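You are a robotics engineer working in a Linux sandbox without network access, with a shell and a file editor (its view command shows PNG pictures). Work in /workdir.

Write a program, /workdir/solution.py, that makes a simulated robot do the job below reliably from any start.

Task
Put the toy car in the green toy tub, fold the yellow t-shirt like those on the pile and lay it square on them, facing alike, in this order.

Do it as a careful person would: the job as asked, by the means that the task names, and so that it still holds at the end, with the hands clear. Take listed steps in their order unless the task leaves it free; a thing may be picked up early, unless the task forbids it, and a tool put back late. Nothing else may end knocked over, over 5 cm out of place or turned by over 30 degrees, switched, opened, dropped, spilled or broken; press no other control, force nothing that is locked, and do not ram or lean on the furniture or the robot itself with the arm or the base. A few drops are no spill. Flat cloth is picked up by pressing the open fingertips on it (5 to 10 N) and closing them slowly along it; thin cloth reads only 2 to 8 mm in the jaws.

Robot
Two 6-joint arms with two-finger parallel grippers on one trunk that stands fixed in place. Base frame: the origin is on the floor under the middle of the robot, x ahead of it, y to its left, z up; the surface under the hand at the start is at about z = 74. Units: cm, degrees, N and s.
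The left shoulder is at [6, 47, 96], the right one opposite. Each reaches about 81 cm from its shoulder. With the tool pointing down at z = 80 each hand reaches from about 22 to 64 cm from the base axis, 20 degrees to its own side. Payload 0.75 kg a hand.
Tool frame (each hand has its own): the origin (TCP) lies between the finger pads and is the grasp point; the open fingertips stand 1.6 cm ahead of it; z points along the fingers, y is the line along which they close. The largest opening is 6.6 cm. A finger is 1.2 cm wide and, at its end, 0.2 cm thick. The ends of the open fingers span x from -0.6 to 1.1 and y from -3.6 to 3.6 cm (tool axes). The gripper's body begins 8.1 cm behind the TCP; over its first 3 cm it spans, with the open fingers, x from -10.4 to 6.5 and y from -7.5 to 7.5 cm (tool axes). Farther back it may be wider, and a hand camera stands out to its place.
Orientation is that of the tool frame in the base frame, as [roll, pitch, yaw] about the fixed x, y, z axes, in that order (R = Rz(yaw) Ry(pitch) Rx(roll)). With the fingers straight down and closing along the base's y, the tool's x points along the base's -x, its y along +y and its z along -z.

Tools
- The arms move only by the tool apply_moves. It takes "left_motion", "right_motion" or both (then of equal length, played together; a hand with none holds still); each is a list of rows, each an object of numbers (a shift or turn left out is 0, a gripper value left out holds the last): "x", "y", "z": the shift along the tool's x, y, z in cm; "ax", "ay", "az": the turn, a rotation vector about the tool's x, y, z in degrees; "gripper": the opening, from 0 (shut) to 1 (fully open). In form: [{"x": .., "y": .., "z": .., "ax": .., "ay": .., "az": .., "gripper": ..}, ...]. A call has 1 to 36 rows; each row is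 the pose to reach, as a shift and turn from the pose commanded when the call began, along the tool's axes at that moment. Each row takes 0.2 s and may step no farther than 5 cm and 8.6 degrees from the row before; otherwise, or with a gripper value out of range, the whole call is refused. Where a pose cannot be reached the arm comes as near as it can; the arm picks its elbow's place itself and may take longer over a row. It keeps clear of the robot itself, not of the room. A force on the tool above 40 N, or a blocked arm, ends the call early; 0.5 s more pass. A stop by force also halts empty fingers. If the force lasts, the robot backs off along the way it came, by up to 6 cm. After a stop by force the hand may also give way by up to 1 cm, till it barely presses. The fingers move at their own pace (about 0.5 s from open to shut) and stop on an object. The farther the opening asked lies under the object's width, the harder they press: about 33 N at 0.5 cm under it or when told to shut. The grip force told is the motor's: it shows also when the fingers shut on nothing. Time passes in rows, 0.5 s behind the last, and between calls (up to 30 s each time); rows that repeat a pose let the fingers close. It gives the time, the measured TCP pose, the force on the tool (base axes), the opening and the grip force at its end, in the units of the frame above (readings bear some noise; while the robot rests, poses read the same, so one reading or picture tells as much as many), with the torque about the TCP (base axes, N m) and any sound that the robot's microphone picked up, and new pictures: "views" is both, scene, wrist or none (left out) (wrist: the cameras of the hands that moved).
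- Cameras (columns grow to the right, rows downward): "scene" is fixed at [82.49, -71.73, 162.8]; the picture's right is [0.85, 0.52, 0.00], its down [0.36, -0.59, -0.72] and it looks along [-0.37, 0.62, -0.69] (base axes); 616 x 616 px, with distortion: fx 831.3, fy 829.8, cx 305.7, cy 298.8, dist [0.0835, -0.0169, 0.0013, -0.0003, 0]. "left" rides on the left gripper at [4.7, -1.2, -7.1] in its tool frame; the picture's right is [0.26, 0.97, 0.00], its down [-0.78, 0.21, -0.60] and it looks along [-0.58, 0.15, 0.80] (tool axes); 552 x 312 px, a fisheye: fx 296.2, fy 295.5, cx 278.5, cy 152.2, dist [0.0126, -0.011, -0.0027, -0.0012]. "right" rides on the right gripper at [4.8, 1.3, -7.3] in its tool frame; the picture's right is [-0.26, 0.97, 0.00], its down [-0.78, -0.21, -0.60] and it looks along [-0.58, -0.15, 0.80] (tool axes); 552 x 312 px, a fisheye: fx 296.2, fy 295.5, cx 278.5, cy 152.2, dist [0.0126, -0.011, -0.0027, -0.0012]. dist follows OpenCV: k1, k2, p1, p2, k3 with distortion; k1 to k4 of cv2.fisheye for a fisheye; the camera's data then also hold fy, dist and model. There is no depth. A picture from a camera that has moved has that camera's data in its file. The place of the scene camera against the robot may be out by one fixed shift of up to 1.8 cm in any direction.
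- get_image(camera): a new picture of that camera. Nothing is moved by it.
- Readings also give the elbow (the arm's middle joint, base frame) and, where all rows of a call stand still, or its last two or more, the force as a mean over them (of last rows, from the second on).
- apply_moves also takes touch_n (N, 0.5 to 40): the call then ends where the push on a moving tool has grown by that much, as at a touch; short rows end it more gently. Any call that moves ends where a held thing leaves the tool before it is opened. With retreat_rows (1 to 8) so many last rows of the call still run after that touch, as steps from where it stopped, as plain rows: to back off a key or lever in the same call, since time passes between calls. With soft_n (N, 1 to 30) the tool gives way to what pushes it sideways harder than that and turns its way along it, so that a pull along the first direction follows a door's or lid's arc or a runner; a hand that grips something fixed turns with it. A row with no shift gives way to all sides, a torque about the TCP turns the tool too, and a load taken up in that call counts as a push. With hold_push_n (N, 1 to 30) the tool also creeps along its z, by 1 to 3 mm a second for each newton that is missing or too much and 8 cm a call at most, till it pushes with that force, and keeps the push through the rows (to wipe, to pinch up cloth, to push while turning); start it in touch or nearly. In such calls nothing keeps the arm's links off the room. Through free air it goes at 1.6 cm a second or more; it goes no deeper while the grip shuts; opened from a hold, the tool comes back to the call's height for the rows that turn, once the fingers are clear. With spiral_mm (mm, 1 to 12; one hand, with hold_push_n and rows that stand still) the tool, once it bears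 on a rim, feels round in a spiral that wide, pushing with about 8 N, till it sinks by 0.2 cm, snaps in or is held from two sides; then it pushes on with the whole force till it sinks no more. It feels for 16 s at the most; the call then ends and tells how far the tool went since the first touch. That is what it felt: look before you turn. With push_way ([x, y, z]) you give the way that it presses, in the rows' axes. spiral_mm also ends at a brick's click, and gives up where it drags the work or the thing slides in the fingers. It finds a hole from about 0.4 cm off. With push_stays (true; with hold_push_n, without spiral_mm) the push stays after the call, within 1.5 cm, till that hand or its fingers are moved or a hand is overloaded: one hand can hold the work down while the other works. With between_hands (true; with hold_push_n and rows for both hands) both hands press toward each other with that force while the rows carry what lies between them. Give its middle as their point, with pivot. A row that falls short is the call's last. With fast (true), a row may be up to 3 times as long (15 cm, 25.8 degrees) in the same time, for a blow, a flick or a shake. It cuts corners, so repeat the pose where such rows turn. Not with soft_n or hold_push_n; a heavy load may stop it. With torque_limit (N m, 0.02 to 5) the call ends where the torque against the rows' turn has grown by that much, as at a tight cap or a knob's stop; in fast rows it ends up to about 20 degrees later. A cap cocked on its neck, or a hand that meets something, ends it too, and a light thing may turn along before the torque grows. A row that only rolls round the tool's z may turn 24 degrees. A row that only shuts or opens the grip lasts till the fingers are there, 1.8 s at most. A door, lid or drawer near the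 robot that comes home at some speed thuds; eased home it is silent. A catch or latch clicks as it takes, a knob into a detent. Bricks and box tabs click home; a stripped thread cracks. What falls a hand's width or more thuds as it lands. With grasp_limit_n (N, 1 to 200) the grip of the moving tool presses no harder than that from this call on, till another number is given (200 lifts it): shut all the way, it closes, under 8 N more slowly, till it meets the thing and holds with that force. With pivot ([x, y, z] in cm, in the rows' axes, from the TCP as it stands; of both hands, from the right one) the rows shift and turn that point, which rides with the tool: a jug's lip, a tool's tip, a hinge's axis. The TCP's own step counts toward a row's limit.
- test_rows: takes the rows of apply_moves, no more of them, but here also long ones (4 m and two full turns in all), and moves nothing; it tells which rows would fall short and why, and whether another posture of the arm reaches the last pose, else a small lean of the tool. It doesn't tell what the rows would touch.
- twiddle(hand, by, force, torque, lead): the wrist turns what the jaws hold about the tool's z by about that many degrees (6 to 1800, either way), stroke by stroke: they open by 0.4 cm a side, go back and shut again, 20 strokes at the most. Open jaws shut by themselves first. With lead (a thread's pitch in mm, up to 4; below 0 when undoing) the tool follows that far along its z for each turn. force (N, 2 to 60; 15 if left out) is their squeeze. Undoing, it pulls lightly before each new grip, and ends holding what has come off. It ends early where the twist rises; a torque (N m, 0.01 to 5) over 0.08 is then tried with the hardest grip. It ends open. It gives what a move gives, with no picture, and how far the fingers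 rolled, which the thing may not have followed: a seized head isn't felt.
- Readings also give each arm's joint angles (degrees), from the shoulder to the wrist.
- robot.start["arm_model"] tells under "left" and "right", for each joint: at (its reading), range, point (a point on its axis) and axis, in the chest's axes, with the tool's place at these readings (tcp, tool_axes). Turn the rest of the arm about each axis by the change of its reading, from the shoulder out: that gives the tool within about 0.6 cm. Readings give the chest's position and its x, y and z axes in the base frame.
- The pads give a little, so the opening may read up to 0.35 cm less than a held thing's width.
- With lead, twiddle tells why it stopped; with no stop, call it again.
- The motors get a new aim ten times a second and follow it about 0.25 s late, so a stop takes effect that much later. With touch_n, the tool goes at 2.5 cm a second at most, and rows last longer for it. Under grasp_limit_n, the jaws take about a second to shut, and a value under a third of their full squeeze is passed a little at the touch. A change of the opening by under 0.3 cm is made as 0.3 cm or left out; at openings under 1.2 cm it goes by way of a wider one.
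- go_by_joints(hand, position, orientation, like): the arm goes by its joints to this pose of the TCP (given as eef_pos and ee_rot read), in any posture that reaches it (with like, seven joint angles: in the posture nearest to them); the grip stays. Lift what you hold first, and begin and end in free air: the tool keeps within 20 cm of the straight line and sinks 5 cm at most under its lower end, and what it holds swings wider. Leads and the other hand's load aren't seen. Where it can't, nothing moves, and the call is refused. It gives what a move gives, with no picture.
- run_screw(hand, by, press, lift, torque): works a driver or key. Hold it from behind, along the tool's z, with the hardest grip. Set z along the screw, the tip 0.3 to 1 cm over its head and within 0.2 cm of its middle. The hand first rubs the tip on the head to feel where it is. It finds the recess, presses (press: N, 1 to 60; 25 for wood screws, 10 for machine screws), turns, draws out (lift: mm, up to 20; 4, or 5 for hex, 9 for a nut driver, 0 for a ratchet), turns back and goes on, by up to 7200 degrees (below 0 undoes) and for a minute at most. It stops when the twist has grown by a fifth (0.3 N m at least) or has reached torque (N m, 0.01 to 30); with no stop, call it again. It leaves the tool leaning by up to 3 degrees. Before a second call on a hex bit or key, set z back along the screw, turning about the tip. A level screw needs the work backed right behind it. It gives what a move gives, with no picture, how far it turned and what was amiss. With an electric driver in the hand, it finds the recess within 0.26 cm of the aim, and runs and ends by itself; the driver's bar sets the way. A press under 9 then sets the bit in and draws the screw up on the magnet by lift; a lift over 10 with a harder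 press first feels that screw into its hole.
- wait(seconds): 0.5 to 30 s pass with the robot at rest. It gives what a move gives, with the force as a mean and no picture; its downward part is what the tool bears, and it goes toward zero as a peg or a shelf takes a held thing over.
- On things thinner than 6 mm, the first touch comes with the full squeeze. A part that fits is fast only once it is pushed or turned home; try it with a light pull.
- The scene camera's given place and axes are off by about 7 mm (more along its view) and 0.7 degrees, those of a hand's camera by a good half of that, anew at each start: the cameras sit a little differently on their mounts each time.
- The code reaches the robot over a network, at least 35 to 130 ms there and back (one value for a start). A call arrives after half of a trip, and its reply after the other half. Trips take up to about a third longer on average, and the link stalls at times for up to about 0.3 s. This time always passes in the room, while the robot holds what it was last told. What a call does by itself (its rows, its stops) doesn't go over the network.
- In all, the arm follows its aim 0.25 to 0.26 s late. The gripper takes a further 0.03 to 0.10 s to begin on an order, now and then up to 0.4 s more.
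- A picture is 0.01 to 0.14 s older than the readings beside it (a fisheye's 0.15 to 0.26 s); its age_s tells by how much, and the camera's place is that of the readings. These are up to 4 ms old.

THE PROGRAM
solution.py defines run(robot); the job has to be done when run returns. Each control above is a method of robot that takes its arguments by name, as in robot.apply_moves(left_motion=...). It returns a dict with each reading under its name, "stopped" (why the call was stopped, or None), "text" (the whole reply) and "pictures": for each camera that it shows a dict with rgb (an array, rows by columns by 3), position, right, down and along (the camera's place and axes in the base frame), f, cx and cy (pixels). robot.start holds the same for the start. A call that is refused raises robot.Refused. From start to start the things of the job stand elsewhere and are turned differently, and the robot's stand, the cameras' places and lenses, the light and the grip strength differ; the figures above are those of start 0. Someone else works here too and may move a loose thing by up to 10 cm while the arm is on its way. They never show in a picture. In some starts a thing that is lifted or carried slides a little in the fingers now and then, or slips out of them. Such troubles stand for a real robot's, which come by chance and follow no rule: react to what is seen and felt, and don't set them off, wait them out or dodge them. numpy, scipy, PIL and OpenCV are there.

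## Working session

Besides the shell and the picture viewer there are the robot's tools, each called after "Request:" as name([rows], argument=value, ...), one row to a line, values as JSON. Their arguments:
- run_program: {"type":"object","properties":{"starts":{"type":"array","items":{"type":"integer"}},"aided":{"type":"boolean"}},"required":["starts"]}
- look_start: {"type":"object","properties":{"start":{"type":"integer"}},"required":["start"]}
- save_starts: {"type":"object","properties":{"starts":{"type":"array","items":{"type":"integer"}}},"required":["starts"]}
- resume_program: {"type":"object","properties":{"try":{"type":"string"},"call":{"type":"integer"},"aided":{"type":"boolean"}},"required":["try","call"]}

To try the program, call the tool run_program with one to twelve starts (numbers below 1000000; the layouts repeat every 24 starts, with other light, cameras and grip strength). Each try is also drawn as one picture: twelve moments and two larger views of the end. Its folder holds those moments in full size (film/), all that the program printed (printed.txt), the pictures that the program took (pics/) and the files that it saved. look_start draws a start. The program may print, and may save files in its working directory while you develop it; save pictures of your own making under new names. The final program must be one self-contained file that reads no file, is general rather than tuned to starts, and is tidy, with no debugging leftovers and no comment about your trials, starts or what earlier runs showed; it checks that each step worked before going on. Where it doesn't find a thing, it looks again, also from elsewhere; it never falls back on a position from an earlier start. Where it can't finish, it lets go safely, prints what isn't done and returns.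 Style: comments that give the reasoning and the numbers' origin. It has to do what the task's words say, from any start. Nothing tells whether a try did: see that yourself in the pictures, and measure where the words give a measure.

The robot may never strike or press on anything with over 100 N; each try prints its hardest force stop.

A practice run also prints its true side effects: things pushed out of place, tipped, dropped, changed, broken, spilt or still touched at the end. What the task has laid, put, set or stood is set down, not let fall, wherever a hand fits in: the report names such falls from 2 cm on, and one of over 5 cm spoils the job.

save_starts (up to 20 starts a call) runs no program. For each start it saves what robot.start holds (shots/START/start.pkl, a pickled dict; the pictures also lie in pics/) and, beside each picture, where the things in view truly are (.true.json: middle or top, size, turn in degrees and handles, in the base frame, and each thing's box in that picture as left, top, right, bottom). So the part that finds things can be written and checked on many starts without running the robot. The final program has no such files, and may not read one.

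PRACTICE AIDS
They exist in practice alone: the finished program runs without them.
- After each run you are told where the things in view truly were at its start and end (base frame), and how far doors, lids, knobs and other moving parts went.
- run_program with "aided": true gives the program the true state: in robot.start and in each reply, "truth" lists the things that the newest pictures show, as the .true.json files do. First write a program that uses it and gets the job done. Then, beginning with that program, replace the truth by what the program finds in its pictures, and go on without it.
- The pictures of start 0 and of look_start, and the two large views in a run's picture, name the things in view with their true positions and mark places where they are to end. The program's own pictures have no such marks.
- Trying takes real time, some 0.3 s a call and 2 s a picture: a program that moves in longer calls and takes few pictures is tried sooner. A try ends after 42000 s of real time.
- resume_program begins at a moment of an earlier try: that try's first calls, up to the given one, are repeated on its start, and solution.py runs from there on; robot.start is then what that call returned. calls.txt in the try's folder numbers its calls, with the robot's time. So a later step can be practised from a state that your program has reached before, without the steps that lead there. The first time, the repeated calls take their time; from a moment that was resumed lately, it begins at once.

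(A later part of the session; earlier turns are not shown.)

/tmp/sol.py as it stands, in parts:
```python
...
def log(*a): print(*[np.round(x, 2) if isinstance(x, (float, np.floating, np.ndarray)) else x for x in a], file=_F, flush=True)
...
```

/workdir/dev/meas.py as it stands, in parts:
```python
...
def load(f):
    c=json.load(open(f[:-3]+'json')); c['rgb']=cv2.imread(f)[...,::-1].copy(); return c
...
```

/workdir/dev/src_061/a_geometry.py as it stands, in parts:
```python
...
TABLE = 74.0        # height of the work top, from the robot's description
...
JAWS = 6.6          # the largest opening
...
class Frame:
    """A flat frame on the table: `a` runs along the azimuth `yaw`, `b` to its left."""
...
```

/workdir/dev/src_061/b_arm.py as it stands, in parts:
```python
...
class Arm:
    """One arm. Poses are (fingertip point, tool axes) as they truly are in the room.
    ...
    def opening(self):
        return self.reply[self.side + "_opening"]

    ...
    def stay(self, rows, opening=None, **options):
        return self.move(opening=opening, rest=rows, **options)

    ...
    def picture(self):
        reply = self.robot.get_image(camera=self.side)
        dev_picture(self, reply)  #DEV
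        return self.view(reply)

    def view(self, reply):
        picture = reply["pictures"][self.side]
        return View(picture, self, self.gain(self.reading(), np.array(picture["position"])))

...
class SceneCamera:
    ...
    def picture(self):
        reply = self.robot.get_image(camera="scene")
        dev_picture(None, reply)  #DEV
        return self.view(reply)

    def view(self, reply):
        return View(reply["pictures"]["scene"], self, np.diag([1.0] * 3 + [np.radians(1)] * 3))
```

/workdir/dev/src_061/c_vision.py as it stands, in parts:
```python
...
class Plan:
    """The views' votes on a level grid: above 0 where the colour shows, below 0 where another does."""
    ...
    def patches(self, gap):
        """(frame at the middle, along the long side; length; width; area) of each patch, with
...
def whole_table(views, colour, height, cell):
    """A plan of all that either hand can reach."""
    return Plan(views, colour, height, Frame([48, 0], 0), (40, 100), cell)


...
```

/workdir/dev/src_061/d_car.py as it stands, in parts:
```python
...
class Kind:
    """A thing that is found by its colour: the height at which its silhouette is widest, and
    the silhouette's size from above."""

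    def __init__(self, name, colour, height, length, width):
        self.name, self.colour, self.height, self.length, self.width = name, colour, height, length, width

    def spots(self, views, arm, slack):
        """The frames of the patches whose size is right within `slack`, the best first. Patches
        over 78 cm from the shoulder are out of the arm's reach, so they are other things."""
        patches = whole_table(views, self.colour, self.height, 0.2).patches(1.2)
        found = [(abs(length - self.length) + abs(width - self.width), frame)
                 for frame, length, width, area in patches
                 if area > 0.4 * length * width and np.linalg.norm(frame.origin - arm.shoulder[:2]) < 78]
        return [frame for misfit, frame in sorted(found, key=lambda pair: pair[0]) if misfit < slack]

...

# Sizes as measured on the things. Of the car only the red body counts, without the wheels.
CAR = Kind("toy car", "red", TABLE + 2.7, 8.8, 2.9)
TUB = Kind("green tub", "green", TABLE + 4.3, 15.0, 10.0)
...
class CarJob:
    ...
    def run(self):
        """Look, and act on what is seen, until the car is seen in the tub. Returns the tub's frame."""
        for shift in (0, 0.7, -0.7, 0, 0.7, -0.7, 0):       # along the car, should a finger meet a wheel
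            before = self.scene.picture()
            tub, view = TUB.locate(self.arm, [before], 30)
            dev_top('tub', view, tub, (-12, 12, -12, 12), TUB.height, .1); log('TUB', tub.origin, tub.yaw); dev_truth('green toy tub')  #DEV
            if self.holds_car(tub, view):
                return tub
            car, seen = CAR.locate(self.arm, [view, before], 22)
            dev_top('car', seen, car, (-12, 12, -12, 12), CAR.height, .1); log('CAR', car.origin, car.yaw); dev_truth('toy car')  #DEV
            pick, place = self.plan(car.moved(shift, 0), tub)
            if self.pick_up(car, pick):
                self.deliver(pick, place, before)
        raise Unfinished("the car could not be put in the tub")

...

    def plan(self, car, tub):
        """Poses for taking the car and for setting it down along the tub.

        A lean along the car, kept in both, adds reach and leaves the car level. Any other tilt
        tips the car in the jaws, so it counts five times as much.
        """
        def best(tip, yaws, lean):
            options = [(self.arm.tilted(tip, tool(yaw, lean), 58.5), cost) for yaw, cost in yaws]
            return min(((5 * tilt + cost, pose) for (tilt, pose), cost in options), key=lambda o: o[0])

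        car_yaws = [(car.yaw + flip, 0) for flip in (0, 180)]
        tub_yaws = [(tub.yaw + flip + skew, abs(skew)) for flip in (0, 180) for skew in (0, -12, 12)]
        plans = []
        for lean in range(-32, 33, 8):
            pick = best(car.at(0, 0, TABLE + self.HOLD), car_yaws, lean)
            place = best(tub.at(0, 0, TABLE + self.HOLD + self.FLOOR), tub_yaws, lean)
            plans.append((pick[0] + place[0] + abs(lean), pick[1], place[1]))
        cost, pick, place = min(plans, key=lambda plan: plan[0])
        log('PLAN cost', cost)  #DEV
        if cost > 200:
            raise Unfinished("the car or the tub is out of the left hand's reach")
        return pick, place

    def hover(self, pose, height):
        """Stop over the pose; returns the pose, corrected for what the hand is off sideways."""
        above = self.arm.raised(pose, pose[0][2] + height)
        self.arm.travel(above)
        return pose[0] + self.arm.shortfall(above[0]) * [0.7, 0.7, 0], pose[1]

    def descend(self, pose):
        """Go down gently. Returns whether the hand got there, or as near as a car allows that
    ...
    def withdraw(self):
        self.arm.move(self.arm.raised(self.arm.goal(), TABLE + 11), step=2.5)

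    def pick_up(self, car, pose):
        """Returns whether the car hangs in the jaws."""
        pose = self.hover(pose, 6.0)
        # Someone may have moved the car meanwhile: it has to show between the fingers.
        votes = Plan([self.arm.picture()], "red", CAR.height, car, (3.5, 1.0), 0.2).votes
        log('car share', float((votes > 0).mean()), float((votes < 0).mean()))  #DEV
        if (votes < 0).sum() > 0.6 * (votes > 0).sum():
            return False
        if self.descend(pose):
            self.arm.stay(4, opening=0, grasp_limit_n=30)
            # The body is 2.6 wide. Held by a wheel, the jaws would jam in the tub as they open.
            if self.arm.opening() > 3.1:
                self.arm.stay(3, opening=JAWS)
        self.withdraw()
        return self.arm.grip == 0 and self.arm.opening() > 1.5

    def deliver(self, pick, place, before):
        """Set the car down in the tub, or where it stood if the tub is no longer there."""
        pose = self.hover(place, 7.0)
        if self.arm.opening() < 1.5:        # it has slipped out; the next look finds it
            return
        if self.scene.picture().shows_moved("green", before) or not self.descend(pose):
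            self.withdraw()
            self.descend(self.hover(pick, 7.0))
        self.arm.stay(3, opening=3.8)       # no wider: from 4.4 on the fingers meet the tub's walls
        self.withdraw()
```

```bash
cd /workdir && python3 /tmp/c.py; cat dev/meas.py; ls keep/car248 | head -50
```

```text
"""Replays the calibration on a final-build run's pictures and measures the laid shirt in the pile's frame."""
import cv2,glob,json,sys,os,pickle,importlib.util,numpy as np
sp=importlib.util.spec_from_file_location('S','/workdir/dev/final_060.py'); S=importlib.util.module_from_spec(sp); sp.loader.exec_module(S)
from scipy.spatial.transform import Rotation
START=pickle.load(open(sorted(glob.glob('/workdir/shots/*/start.pkl'))[0],'rb'))
class R: start=START
def load(f):
    c=json.load(open(f[:-3]+'json')); c['rgb']=cv2.imread(f)[...,::-1].copy(); return c
def mount(arm):
    tip,ax=arm.reading(); p=START['pictures'][arm.side]
    return ax.T@(np.array(p['position'])-tip), np.array([p[k] for k in('right','down','along')])@ax
def view(arm,f):
    c=load(f); lens,M=mount(arm); C=np.array([c[k] for k in('right','down','along')]); ax=Rotation.from_matrix(C.T@M).as_matrix()
    v=S.View(c,arm,arm.gain((np.array(c['position'])-ax@lens,ax),np.array(c['position']))); v.rgb=c['rgb']; v.n=int(os.path.basename(f)[:3]); return v
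def top(v,frame,z,box=(-15,15,-14,14),res=.07):
    A,B=np.meshgrid(np.arange(box[1],box[0],-res),np.arange(box[3],box[2],-res),indexing='ij')
    P=np.dstack([frame.origin+np.dstack([A,B])@frame.axes,np.full(A.shape,z)])
    im=cv2.remap(v.rgb,v.pixels(P),None,cv2.INTER_CUBIC)[...,::-1].astype(float)
    return np.ascontiguousarray(np.clip((im/np.percentile(im[...,2],95))**1.4*230,0,255).astype(np.uint8)), lambda ab:np.c_[(box[3]-ab[:,1])/res,(box[1]-ab[:,0])/res].astype(np.int32)
def replay(d):
    l,r,sc=S.Arm(R,'left'),S.Arm(R,'right'),S.SceneCamera(R)
    RV=[view(r,f) for f in sorted(glob.glob(d+'/*_right.png'))]; LV=[view(l,f) for f in sorted(glob.glob(d+'/*_left.png'))[:3]]
    vs=[sc.view({'pictures':{'scene':load(d+'/000_scene.png')}}),LV[0],RV[0]]
    sh=S.whole_table(vs,'yellow',S.CLOTH,1.).best_match(S.SHIRT); sh,mis=S.calibrate(vs+RV[1:5]+LV[1:],S.SHIRT,sh,S.CLOTH)
    k=max(i for i,v in enumerate(RV) if v.masks['blue'][100:220,200:360].mean()>.3 and S.PILE.spots([v],r,9)); pv=RV[k]
    fr=S.PILE.spots([pv],r,9)[0]; fr=fr.moved(0,0,0 if abs(fr.yaw)<90 else 180); be=S.seen_edge([pv],'blue',S.PILE.height)
    return r,RV,k,sh,S.register(S.FOLDED,be,fr,3.)[0],be
if __name__=='__main__':
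    run=sys.argv[1]; T=[]
    for d in sorted(glob.glob(f'/workdir/keep/{run}_start*')):
        s=d.split('start')[1]
        r,RV,k,sh,pile,be=replay(d); e=S.seen_edge([RV[-1]],'yellow',79.2); P=pile.local(e[0]); P=P[np.abs(P).max(1)<18]
        fr,L,W=S.enclosing(e[0],pile.yaw); st=np.arange(-8,9,4.)
        print(s,'box %.1f x %.1f turn %.1f'%(L,W,S.wrap(fr.yaw-pile.yaw)),'mid',pile.local(fr.origin).round(1),'a',P[:,0].min().round(1),P[:,0].max().round(1),'left',S.side_profile(e,pile,1,st).round(1),'right',S.side_profile(e,pile,-1,st).round(1),'looks',len(RV)-k-1)
        if sys.argv[2:] and s not in sys.argv[2:]: continue
        im,px=top(RV[-1],pile,79.2); B=pile.local(be[0]); B=B[np.abs(B).max(1)<14]
        for p in px(B[::6]): cv2.circle(im,tuple(map(int,p)),1,(255,255,0),-1)
        for b in range(-14,15): x=px(np.array([[0,b]]))[0,0]; cv2.line(im,(int(x),im.shape[0]-(12 if b%5==0 else 6)),(int(x),im.shape[0]),(255,255,255))
        cv2.putText(im,s,(3,20),0,.7,(255,255,255),2); T.append(im)
    while len(T)%4: T.append(T[0]*0)
    cv2.imwrite('/workdir/dev/s.jpg',np.vstack([np.hstack(T[i:i+4]) for i in range(0,len(T),4)]),[1,92])
000_left.json
000_left.png
000_right.json
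000_right.png
000_scene.json
000_scene.png
002_right.json
002_right.png
004_right.json
004_right.png
007_right.json
007_right.png
009_right.json
009_right.png
013_left.json
013_left.png
016_left.json
016_left.png
017_scene.json
017_scene.png
019_left.json
019_left.png
022_left.json
022_left.png
024_left.json
024_left.png
031_scene.json
031_scene.png
033_left.json
033_left.png
036_left.json
036_left.png
039_left.json
039_left.png
040_scene.json
040_scene.png
043_left.json
043_left.png
045_left.json
045_left.png
048_left.json
048_left.png
049_scene.json
049_scene.png
052_left.json
052_left.png
054_left.json
054_left.png
057_left.json
057_left.png
  File "/tmp/c.py", line 5, in <module>
    vs=[sc.view({'pictures':{'scene':load(d+'/000_scene.png')}}),LV[0],RV[0]]
                                     ~~~~^^^^^^^^^^^^^^^^^^^^
  File "/workdir/dev/meas.py", line 8, in load
    c=json.load(open(f[:-3]+'json')); c['rgb']=cv2.imread(f)[...,::-1].copy(); return c
                ~~~~^^^^^^^^^^^^^^^
FileNotFoundError: [Errno 2] No such file or directory: '/workdir/keep/062_start248/000_scene.json'
```

View /workdir/dev/s.jpg

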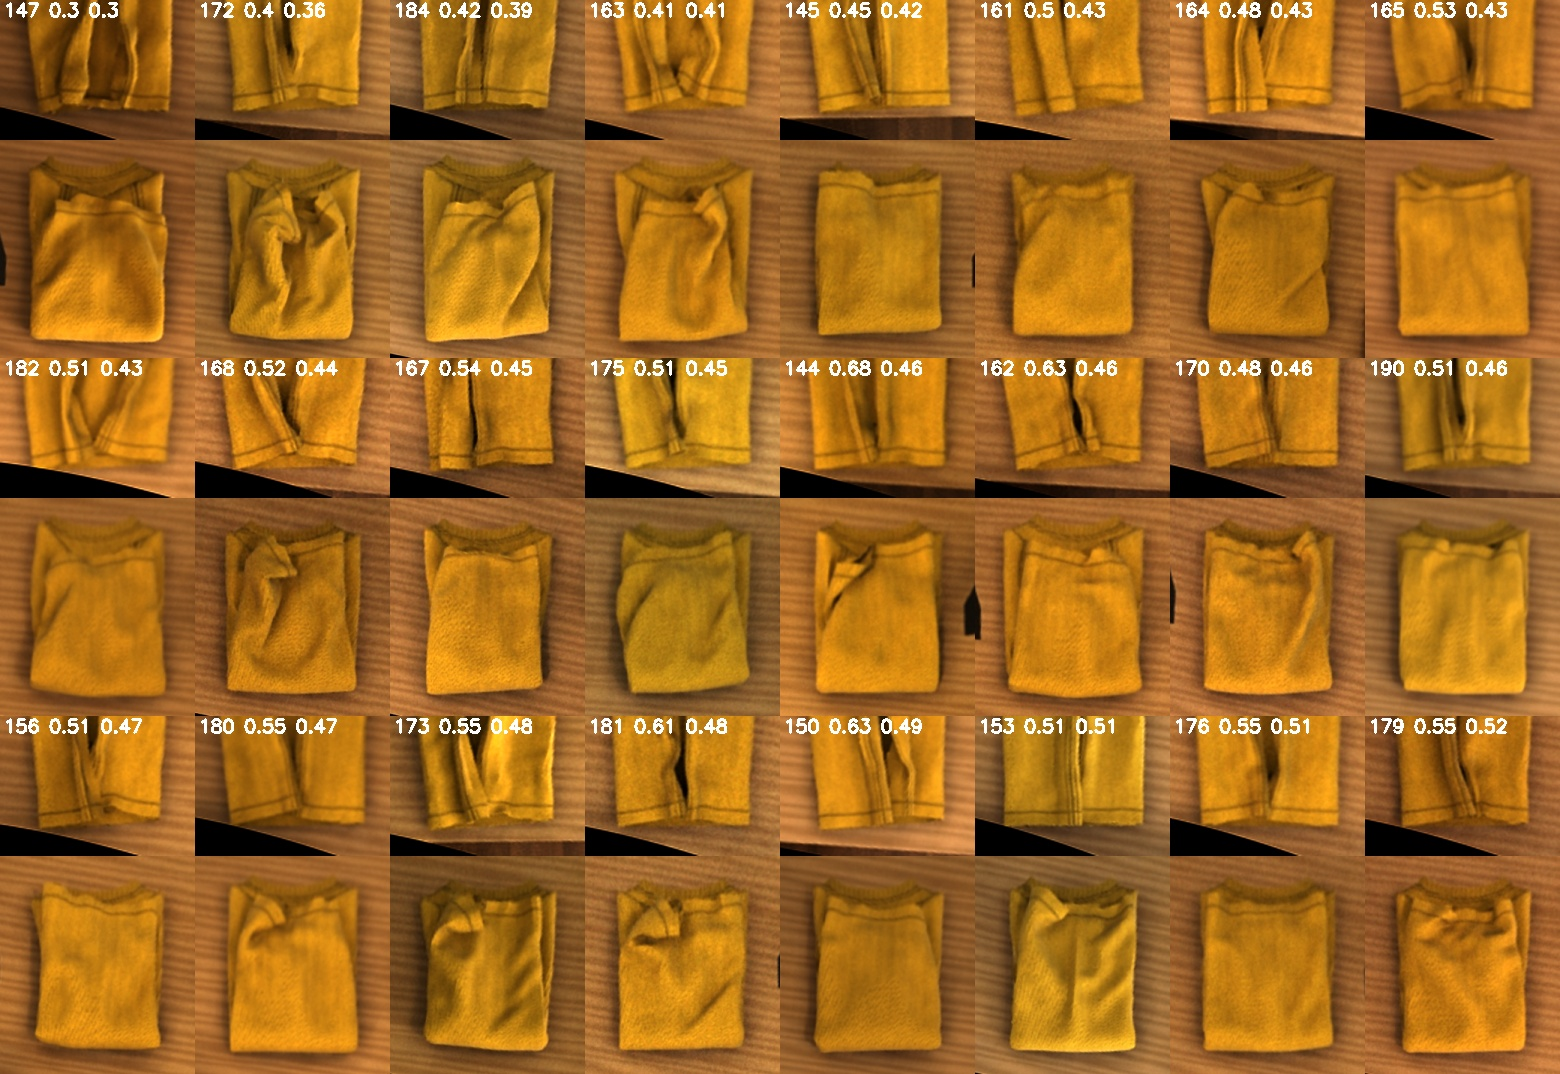

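```bash
cd /workdir && sed -i 's#keep/062_start248#keep/car248#' /tmp/c.py && python3 /tmp/c.py; cat runs/062_start248/printed.txt; ls runs/062_start248; grep -h -A12 '"toy car"' shots/0/pics/000_scene.true.json | head -60
```

```text
22 [(array([29.5,  6.7]), 134, 8.6, 3.2, 21.4)] red 0.99 other 0.01
24 [(array([29.4,  6.7]), 132, 8.1, 3.3, 20.3)] red 0.95 other 0.04
36 [(array([28.6, 13.3]), 103, 9.2, 4.3, 16.3)] red 0.45 other 0.48
39 [(array([28.6, 13. ]), 104, 5.1, 3.9, 12.4)] red 0.43 other 0.33
45 [(array([28.6, 13.3]), 103, 9.1, 4.3, 21.2)] red 0.45 other 0.47
48 [(array([28.9, 12. ]), 103, 7.1, 3.9, 14.7)] red 0.47 other 0.42
54 [(array([28.6, 13.3]), 103, 9.2, 4.4, 16.7)] red 0.45 other 0.48
57 [(array([28.9, 12.2]), 104, 6.8, 4.0, 14.2)] red 0.47 other 0.41
63 [(array([28.8, 12.3]), 103, 7.2, 4.3, 15.7)] red 0.50 other 0.42
65 [(array([28.6, 13.2]), 104, 9.2, 4.3, 16.0)] red 0.45 other 0.48
68 [(array([28.9, 12.8]), 104, 5.6, 4.0, 13.1)] red 0.45 other 0.23
70 [(array([28.6, 13.2]), 103, 9.2, 4.3, 16.6)] red 0.45 other 0.49
73 [(array([28.6, 13. ]), 106, 5.1, 3.9, 12.2)] red 0.43 other 0.34
79 [(array([28.6, 13.3]), 104, 9.2, 4.3, 16.4)] red 0.46 other 0.46
82 [(array([28.9, 12.1]), 104, 7.0, 4.0, 14.9)] red 0.49 other 0.40
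Not done: putting the car in the tub, folding the shirt and laying it on the pile (the car could not be put in the tub)
calls.txt
film
film.png
pics
printed.txt
solution.py
{"time_s": 0.0, "things": [{"name": "toy car", "centre": [36.4, 4.7, 76.2], "size": [8.8, 4.3, 4.3], "yaw": 9.0, "tilt": 0, "foot_top_z": [74.0, 78.3], "box": [274, 291, 334, 334]}, {"name": "toy tub", "top": [56.8, 14.3, 74.4], "size": [14.4, 9.4], "yaw": -116.0}, {"name": "yellow t-shirt", "centre": [53.1, -23.9, 74.2], "corners": [[28.1, -10.2, 74.2], [32.2, -43.3, 74.2], [67.6, -47.6, 74.3], [61.4, 2.5, 74.3]], "top_z": 74.8, "own_corners": [[32.2, -43.3, 74.2], [28.1, -10.2, 74.2], [61.4, 2.5, 74.3], [67.6, -47.6, 74.3]], "lies_open": 1.0, "neck": [73.2, -21.5, 74.2], "box": [54, 361, 493, 619]}, {"name": "green toy tub", "centre": [56.8, 14.3, 76.2], "size": [15.0, 10.0, 4.5], "yaw": -116.0, "tilt": 0, "foot_top_z": [74.0, 78.5], "box": [400, 275, 518, 368]}]}Traceback (most recent call last):
  File "/tmp/c.py", line 12, in <module>
    if v.n not in (24,39,48,57,73,82,95): car=S.CAR.spots([v],l,9)[0]
                                              ~~~~~~~~~~~~~~~~~~~~^^^
IndexError: list index out of range
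```

View /workdir/dev/s.jpg

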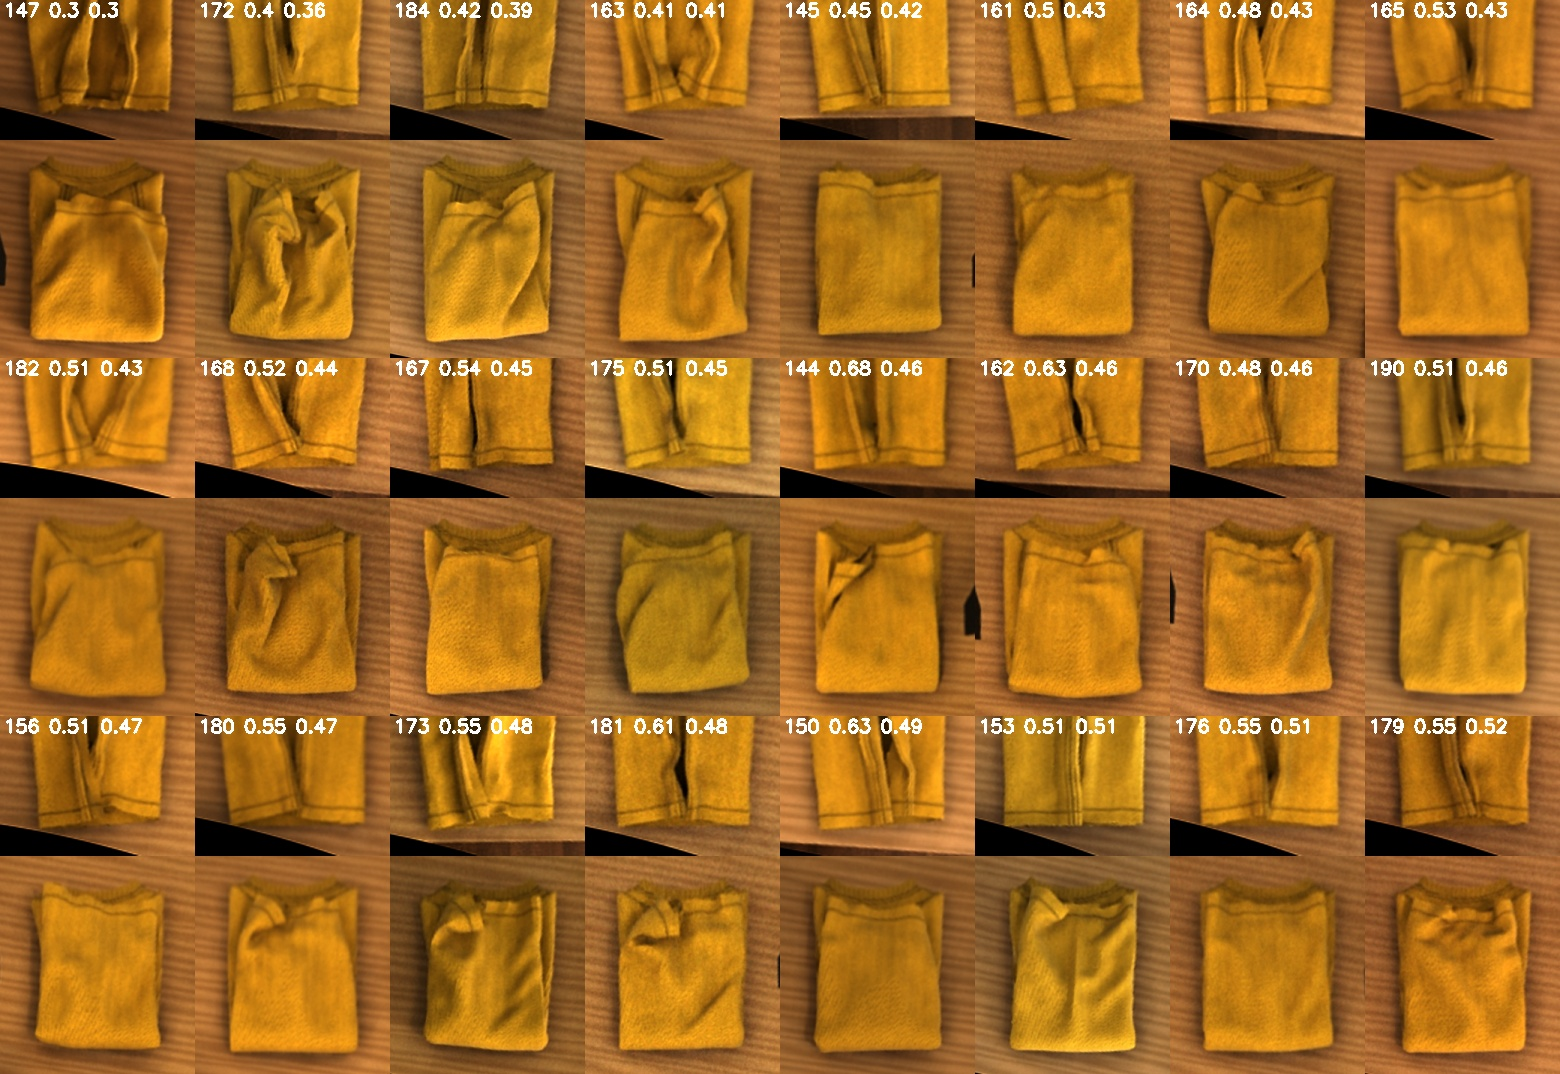

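```bash
cd /workdir && cat > /tmp/c2.py <<'E'
import sys; sys.path.insert(0,'/workdir/dev'); from meas import *
d='/workdir/keep/car248'
l=S.Arm(R,'left'); l.fault=pickle.load(open('/workdir/dev/f248.pkl','rb'))['left']
LV=[view(l,f) for f in sorted(glob.glob(d+'/*_left.png'))]
T=[]
for v in LV:
    if v.n not in (22,24,36,39,45,48,63,65): continue
    for gap in (1.2,2.6):
        print(v.n,gap,[(f.origin.round(1),round(f.yaw),round(L,1),round(W,1),round(A/L/W,2)) for f,L,W,A in S.whole_table([v],'red',S.CAR.height,.2).patches(gap) if A>1])
    if v.n==22: car=S.CAR.spots([v],l,9)[0]
    fr=S.Frame([28.6,13.3],103) if v.n>30 else car
    a=top(v,fr,S.CAR.height,(-7,7,-5,5),.05)[0]; v.rgb=np.dstack([v.masks['red']*255,v.hidden*90,v.hidden*90]).astype(np.uint8)
    b=top(v,fr,S.CAR.height,(-7,7,-5,5),.05)[0]; cv2.putText(b,str(v.n),(3,20),0,.7,(255,255,255),2); T.append(np.vstack([a,b]))
cv2.imwrite('/workdir/dev/s.jpg',np.hstack(T))
E
python3 /tmp/c2.py
```

```text
22 1.2 [(array([29.5,  6.7]), 134, 8.6, 3.2, 0.78)]
22 2.6 [(array([29.5,  6.7]), 134, 8.6, 3.2, 0.78)]
24 1.2 [(array([29.4,  6.7]), 132, 8.1, 3.3, 0.77)]
24 2.6 [(array([29.4,  6.7]), 132, 8.1, 3.3, 0.78)]
36 1.2 [(array([28.6, 13.3]), 103, 9.2, 4.3, 0.42)]
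36 2.6 [(array([28.6, 13.3]), 103, 9.2, 4.3, 0.64)]
39 1.2 [(array([28.6, 13. ]), 104, 5.1, 3.9, 0.63)]
39 2.6 [(array([28.5, 13.6]), 104, 6.5, 3.9, 0.62)]
45 1.2 [(array([28.6, 13.3]), 103, 9.1, 4.3, 0.54)]
45 2.6 [(array([28.6, 13.3]), 103, 9.1, 4.3, 0.64)]
48 1.2 [(array([28.9, 12. ]), 103, 7.1, 3.9, 0.53)]
48 2.6 [(array([28.7, 12.8]), 103, 8.6, 3.9, 0.58)]
63 1.2 [(array([28.8, 12.3]), 103, 7.2, 4.3, 0.51)]
63 2.6 [(array([28.6, 13.3]), 103, 9.2, 4.3, 0.63)]
65 1.2 [(array([28.6, 13.2]), 104, 9.2, 4.3, 0.4)]
65 2.6 [(array([28.6, 13.2]), 104, 9.2, 4.3, 0.64)]
```

View /workdir/dev/s.jpg

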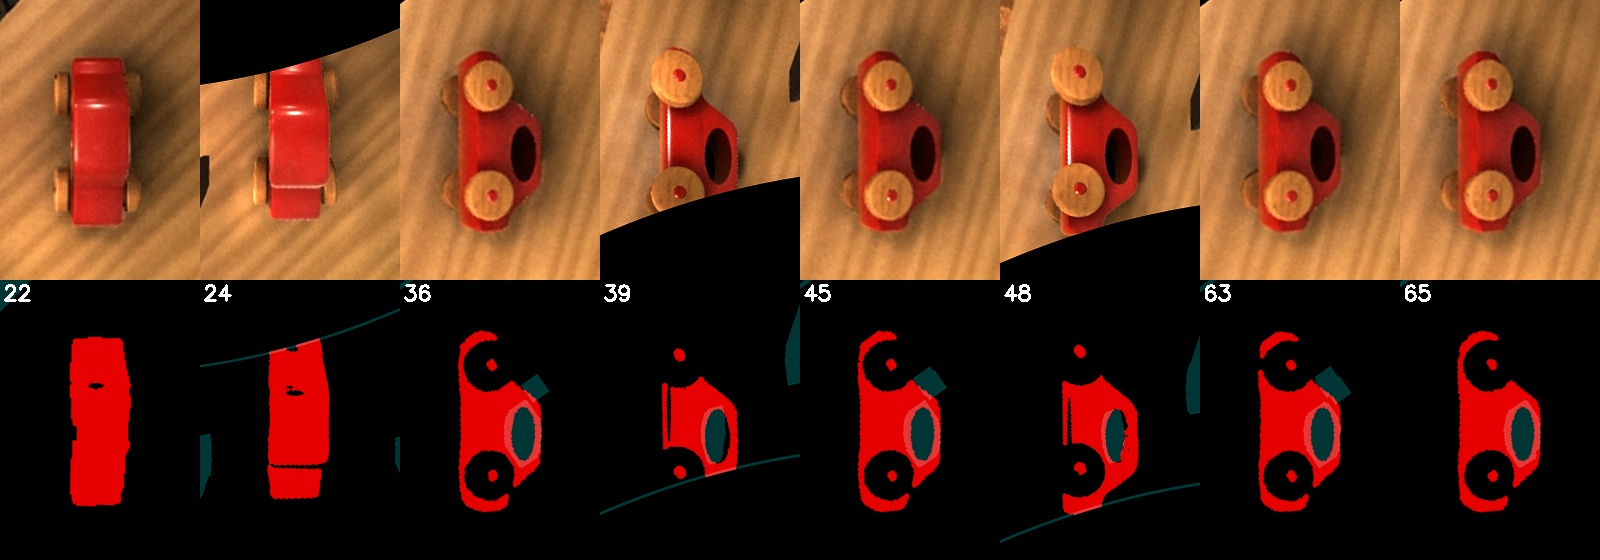

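```bash
cd /workdir && cp -r dev/src dev/src_062 && python3 - <<'E'
import re
p='dev/src/d_car.py'; s=open(p).read()
s=s.replace('''        patches = whole_table(views, self.colour, self.height, 0.2).patches(1.2)
''','''        patches = whole_table(views, self.colour, self.height, 0.2).patches(self.gap)
''')
s=s.replace('''    """A thing that is found by its colour: the height at which its silhouette is widest, and
    the silhouette's size from above."""

    def __init__(self, name, colour, height, length, width):
        self.name, self.colour, self.height, self.length, self.width = name, colour, height, length, width
''','''    """A thing that is found by its colour: the height at which its silhouette is widest, the
    silhouette's size from above, and the widest gap that a highlight or a part leaves in it."""

    def __init__(self, name, colour, height, length, width, gap=1.2):
        self.name, self.colour, self.gap = name, colour, gap
        self.height, self.length, self.width = height, length, width
''')
s=s.replace('''# Sizes as measured on the things. Of the car only the red body counts, without the wheels.
CAR = Kind("toy car", "red", TABLE + 2.7, 8.8, 2.9)''','''# Sizes as measured on the things. Of the car only the red body counts, not the wheels of 2.6.
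CAR = Kind("toy car", "red", TABLE + 2.7, 8.8, 3.2, gap=2.6)''')
s=s.replace('''            if self.pick_up(car, pick):''','''            if self.pick_up(car, self.redness(seen, car), pick):''')
s=s.replace('''    def plan(self, car, tub):''','''    def redness(self, view, car):
        """The share of the car's middle that shows red: all of it from above or below, and half
        of it from the side, where the wheels and the window are."""
        votes = Plan([view], "red", CAR.height, car, (3.5, 1.0), 0.2).votes
        log('redness', (votes > 0).sum() / max(1, np.count_nonzero(votes)))  #DEV
        return (votes > 0).sum() / max(1, np.count_nonzero(votes))

    def plan(self, car, tub):''')
a=s.index('    def pick_up'); b=s.index('    def deliver')
s=s[:a]+'''    def pick_up(self, car, redness, pose):
        """Returns whether the car hangs in the jaws."""
        pose = self.hover(pose, 6.0)
        # Someone may have moved the car meanwhile: most of it has to show between the fingers.
        if self.redness(self.arm.picture(), car) < 0.62 * redness:
            return False
        if self.descend(pose):
            self.arm.stay(4, opening=0, grasp_limit_n=30)
            # The body is 2.6 wide, or 3.7 if it has fallen on its side. A grip on a wheel is
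            # wider; it would leave the jaws no room to open in the tub.
            if self.arm.opening() > (3.1 if redness > 0.75 else 3.95):
                self.arm.stay(3, opening=JAWS)
        self.withdraw()
        return self.arm.grip == 0 and self.arm.opening() > 1.5

'''+s[b:]
s=s.replace('''        self.arm.stay(3, opening=3.8)       # no wider: from 4.4 on the fingers meet the tub's walls
''','''        # From an opening of 4.4 on, the fingers would jam between the tub's walls.
        self.arm.stay(3, opening=min(self.arm.opening() + 1.25, 4.3))
''')
open(p,'w').write(s)
E
cat > /tmp/h.py <<'E'
import glob,re,ast,numpy as np
R=[]
for f in sorted(glob.glob('/workdir/runs/05[89]_*/log.txt')):
    L=open(f).read().splitlines()
    P={}
    for l in L:
        if l.startswith('PROFILE'):
            s=int(l.split()[1]); P[s]=eval(l[l.index('['):].replace('nan','np.nan'))
    st=[l for l in L if l.startswith('STRIP')]
    w=eval(st[0][st[0].index('width')+6:].replace('nan','np.nan'))
    print(f.split('/')[3],P[-1][:3],P[1][:3],w[:3]); R.append((P[-1][0],P[1][0],w[0]))
R=np.array(R); print(np.nanmean(R,0),np.nanstd(R,0)); print(np.corrcoef(R[np.isfinite(R).all(1)].T).round(2))
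E
python3 /tmp/h.py; cat dev/hs.py; ls keep; grep -n "op " runs/056_start102/log.txt | sed -n 14,40p
```

```text
058_start144 [7.7, 7.6, 7.5] [7.6, 7.8, 8.2] [15.1, 15.3, 15.8]
058_start145 [7.4, 7.3, 7.3] [7.5, 7.9, 8.4] [15.1, 15.5, 15.9]
058_start147 [8.1, 8.1, 7.7] [7.3, 7.5, 7.9] [15.1, 15.5, 15.7]
058_start150 [6.6, 6.7, 6.9] [7.6, 7.9, 8.2] [14.4, 14.9, 15.4]
058_start153 [8.3, 8.2, 7.9] [8.0, 8.0, 8.1] [16.0, 16.0, 16.1]
058_start156 [6.5, 6.8, 7.1] [7.3, 7.4, 7.7] [14.0, 14.5, 15.2]
058_start161 [6.8, 6.6, 6.7] [7.9, 8.1, 8.4] [14.8, 15.0, 15.2]
058_start162 [6.9, 6.7, 6.9] [7.6, 8.1, 8.8] [14.6, 15.2, 16.2]
058_start163 [7.1, 7.2, 7.6] [6.8, 7.1, 7.9] [14.1, 14.7, 15.8]
058_start164 [7.0, 7.1, 7.6] [7.0, 7.3, 7.5] [14.3, 14.6, 15.1]
058_start165 [8.2, 8.2, 8.2] [7.2, 7.9, 8.3] [15.3, 16.0, 16.5]
058_start167 [6.8, 6.6, 6.5] [7.8, 7.9, 8.0] [14.3, 14.3, 14.8]
059_start168 [7.0, 7.5, 8.0] [7.2, 7.7, 8.1] [14.4, 15.4, 16.2]
059_start170 [8.2, 8.2, 8.0] [7.5, 7.9, 8.0] [15.4, 15.8, 16.0]
059_start172 [7.0, 7.0, 7.0] [7.5, 7.7, 8.1] [14.4, 14.7, 15.4]
059_start173 [7.0, 6.9, 6.7] [7.6, 7.9, 8.5] [14.5, 14.8, 15.4]
059_start175 [6.7, 6.7, 6.8] [7.9, 8.4, 8.8] [14.6, 15.1, 15.7]
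059_start176 [8.5, 8.3, 8.1] [7.5, 7.8, 8.1] [15.6, 15.9, 16.3]
059_start179 [7.3, 7.2, 7.1] [7.4, 7.7, 7.9] [14.5, 14.6, 15.2]
059_start180 [8.1, 8.2, 8.1] [7.5, 7.9, 8.3] [15.6, 16.0, 16.5]
059_start181 [7.8, 7.7, 7.8] [7.8, 8.0, 8.2] [15.3, 15.5, 16.1]
059_start182 [7.3, 7.6, 8.0] [8.9, 9.1, 9.2] [15.7, 16.7, 17.1]
059_start184 [7.3, 7.4, 7.9] [7.2, 7.4, 7.6] [14.3, 15.0, 15.4]
059_start190 [7.2, 7.1, 7.0] [7.4, 7.7, 8.1] [14.6, 14.8, 15.4]
[ 7.36666667  7.54166667 14.83333333] [0.58499763 0.39886993 0.55126118]
[[1.   0.   0.83]
 [0.   1.   0.51]
 [0.83 0.51 1.  ]]
import sys; sys.path.insert(0,'/workdir/dev'); from meas import *
run=sys.argv[1]; C=[]
for d in sorted(glob.glob(f'/workdir/keep/{run}_start*')):
    s=d.split('start')[1]
    if sys.argv[2:] and s not in sys.argv[2:]: continue
    r,RV,k,sh,pile,be=replay(d); st=None; pk=None
    for v in RV[5:k]:
        e=S.seen_edge([v],'yellow',74.5)
        if len(e[0])<200: continue
        fr,L,W=S.enclosing(e[0],sh.yaw)
        if L>40 and W<25: st=(v,fr); pk=None
        elif st and not pk and 18<L<30: pk=(v,fr)
    c=np.vstack([top(*st,74.5,(-24,24,-12,12),.09)[0],top(*pk,74.5,(-13,13,-12,12),.09)[0]]); cv2.putText(c,'%s x%.0f'%(s,st[1].at(-22,0)[0]),(3,20),0,.7,(255,255,255),2); C.append(c)
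while len(C)<12: C.append(C[0]*0)
cv2.imwrite('/workdir/dev/s.jpg',np.vstack([np.hstack(C[:6]),np.hstack(C[6:])]),[1,92])
061_start218
061_start220
061_start224
061_start225
061_start227
061_start228
061_start229
061_start231
061_start232
061_start234
061_start236
061_start238
062_start244
062_start245
062_start247
062_start249
062_start251
062_start253
062_start254
062_start258
062_start259
062_start260
062_start261
car248
film248
25:25 pick_up<run l 35.6 [37.  13.8 74.5] err [-0.  -0.4  0.7] F [-2.0, 1.4, 3.5] op 3.85 27.0  
26:26 withdraw<pick_up l 37.2 [36.9 14.  84.8] err [-0.3 -0.1 -0.5] F [0.5, 0.9, -5.4] op 3.85 26.5  
27:27 hover<deliver l 39.3 [48.6 -0.8 81.7] err [0.3 0.3 0.3] F [-15.6, 11.9, 0.4] op 3.85 26.4  
29:29 descend<deliver l 41.9 [48.4 -1.1 74.8] err [0.2 0.6 3.1] F [-5.9, 3.8, -2.3] op 3.85 26.3 stopped in row 10 (left hand): the force on the tool changed by as much as was a 
30:30 descend<deliver l 43.7 [48.4 -1.1 74.8] err [0.3 0.4 1.5] F [15.1, -11.6, -5.9] op 3.85 26.6 stopped in row 6 (left hand): the force on the tool changed by as much as was as 
31:31 descend<deliver l 45.1 [48.4 -1.1 74.8] err [ 0.4 -0.   1.5] F [-6.0, 6.2, 3.8] op 3.85 27.2  
32:32 descend<deliver l 46.9 [48.4 -1.2 73.3] err [ 0.4 -0.   1.3] F [-13.0, 11.6, 4.9] op 3.85 27.1  
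33:33 deliver<run l 52.8 [48.4 -1.2 73.3] err [ 0.5 -0.1  1.3] F [-5.8, 5.6, 2.5] op 4.4 0.1  
34:34 withdraw<deliver l 54.3 [47.8 -0.4 84. ] err [-0.2 -0.  -0.5] F [16.4, -12.7, -4.9] op 4.4 0.1  
35:36 look<locate l 60.0 [41.   2.5 91.2] err [-0.   0.1 -0.2] F [10.9, -14.1, -1.3] op 4.4 0.0  
36:38 look<locate l 61.9 [32.3  0.2 93.3] err [-0.1  0.5 -0.6] F [-1.8, 2.3, -6.7] op 4.4 0.0  
37:40 look<locate l 63.8 [23.6 -0.7 95. ] err [-0.2  0.4  0.9] F [-4.5, 13.7, -4.6] op 4.4 0.0  
38:42 look<locate l 66.1 [32.  16.3 97.8] err [-0.2 -0.1 -0.1] F [10.0, -11.3, -1.0] op 4.4 0.1  
39:44 look<locate l 68.0 [21.3  8.2 90.4] err [-0.   0.   0.7] F [-6.9, 13.2, -2.5] op 4.4 0.0  
40:46 look<locate l 70.2 [24.2 22.6 98.2] err [-0.1 -0.1 -0.2] F [5.4, -8.5, -2.0] op 4.4 0.1  
41:48 look<locate l 72.5 [46.2 18.5 95. ] err [-0.4 -0.2  0.8] F [-12.3, 8.1, -3.7] op 4.4 0.0  
42:50 look<locate l 74.4 [38.  12.9 95.7] err [-0.1  0.  -0.6] F [8.2, -9.7, -0.8] op 4.4 0.1  
43:52 look<locate l 76.3 [29.9  8.9 97. ] err [-0.1  0.3  0.4] F [-8.5, 11.7, -4.5] op 4.4 0.1  
44:54 look<locate l 79.0 [34.4 32.9 98.2] err [-0.   0.1 -0.4] F [9.8, -4.2, -1.4] op 4.4 0.1  
45:56 look<locate l 81.5 [24.3 21.9 98.2] err [-0.3  0.4  0.1] F [-4.9, 7.5, -3.6] op 4.4 0.0  
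46:58 look<locate l 83.3 [11.9 14.5 98.3] err [-0.3  0.5 -0. ] F [-2.4, 10.2, -3.4] op 4.4 0.1  
47:60 look<locate l 86.8 [49.3 33.7 97. ] err [-0.2 -0.   0.1] F [-14.8, 3.7, -4.4] op 4.4 0.1  
48:62 look<locate l 88.6 [43.2 25.3 97.4] err [-0.1 -0.  -0.6] F [8.1, -3.7, -2.5] op 4.4 0.1  
49:64 look<locate l 90.5 [34.1 15.6 97.8] err [-0.2 -0.1  0.5] F [-8.5, 9.0, -4.0] op 4.4 0.0  
50:66 look<locate l 93.5 [36.1 51.4 98.2] err [-0.1 -0.2 -0.7] F [-9.0, -2.2, -3.3] op 4.4 0.1  
51:68 look<locate l 95.4 [33.  39.5 98.2] err [-0.2  0.1  0. ] F [5.5, -0.7, -2.7] op 4.4 0.1  
52:70 look<locate l 97.7 [25.  26.6 98.2] err [-0.5  0.5  0.4] F [-6.3, 6.4, -3.5] op 4.4 0.1  
```

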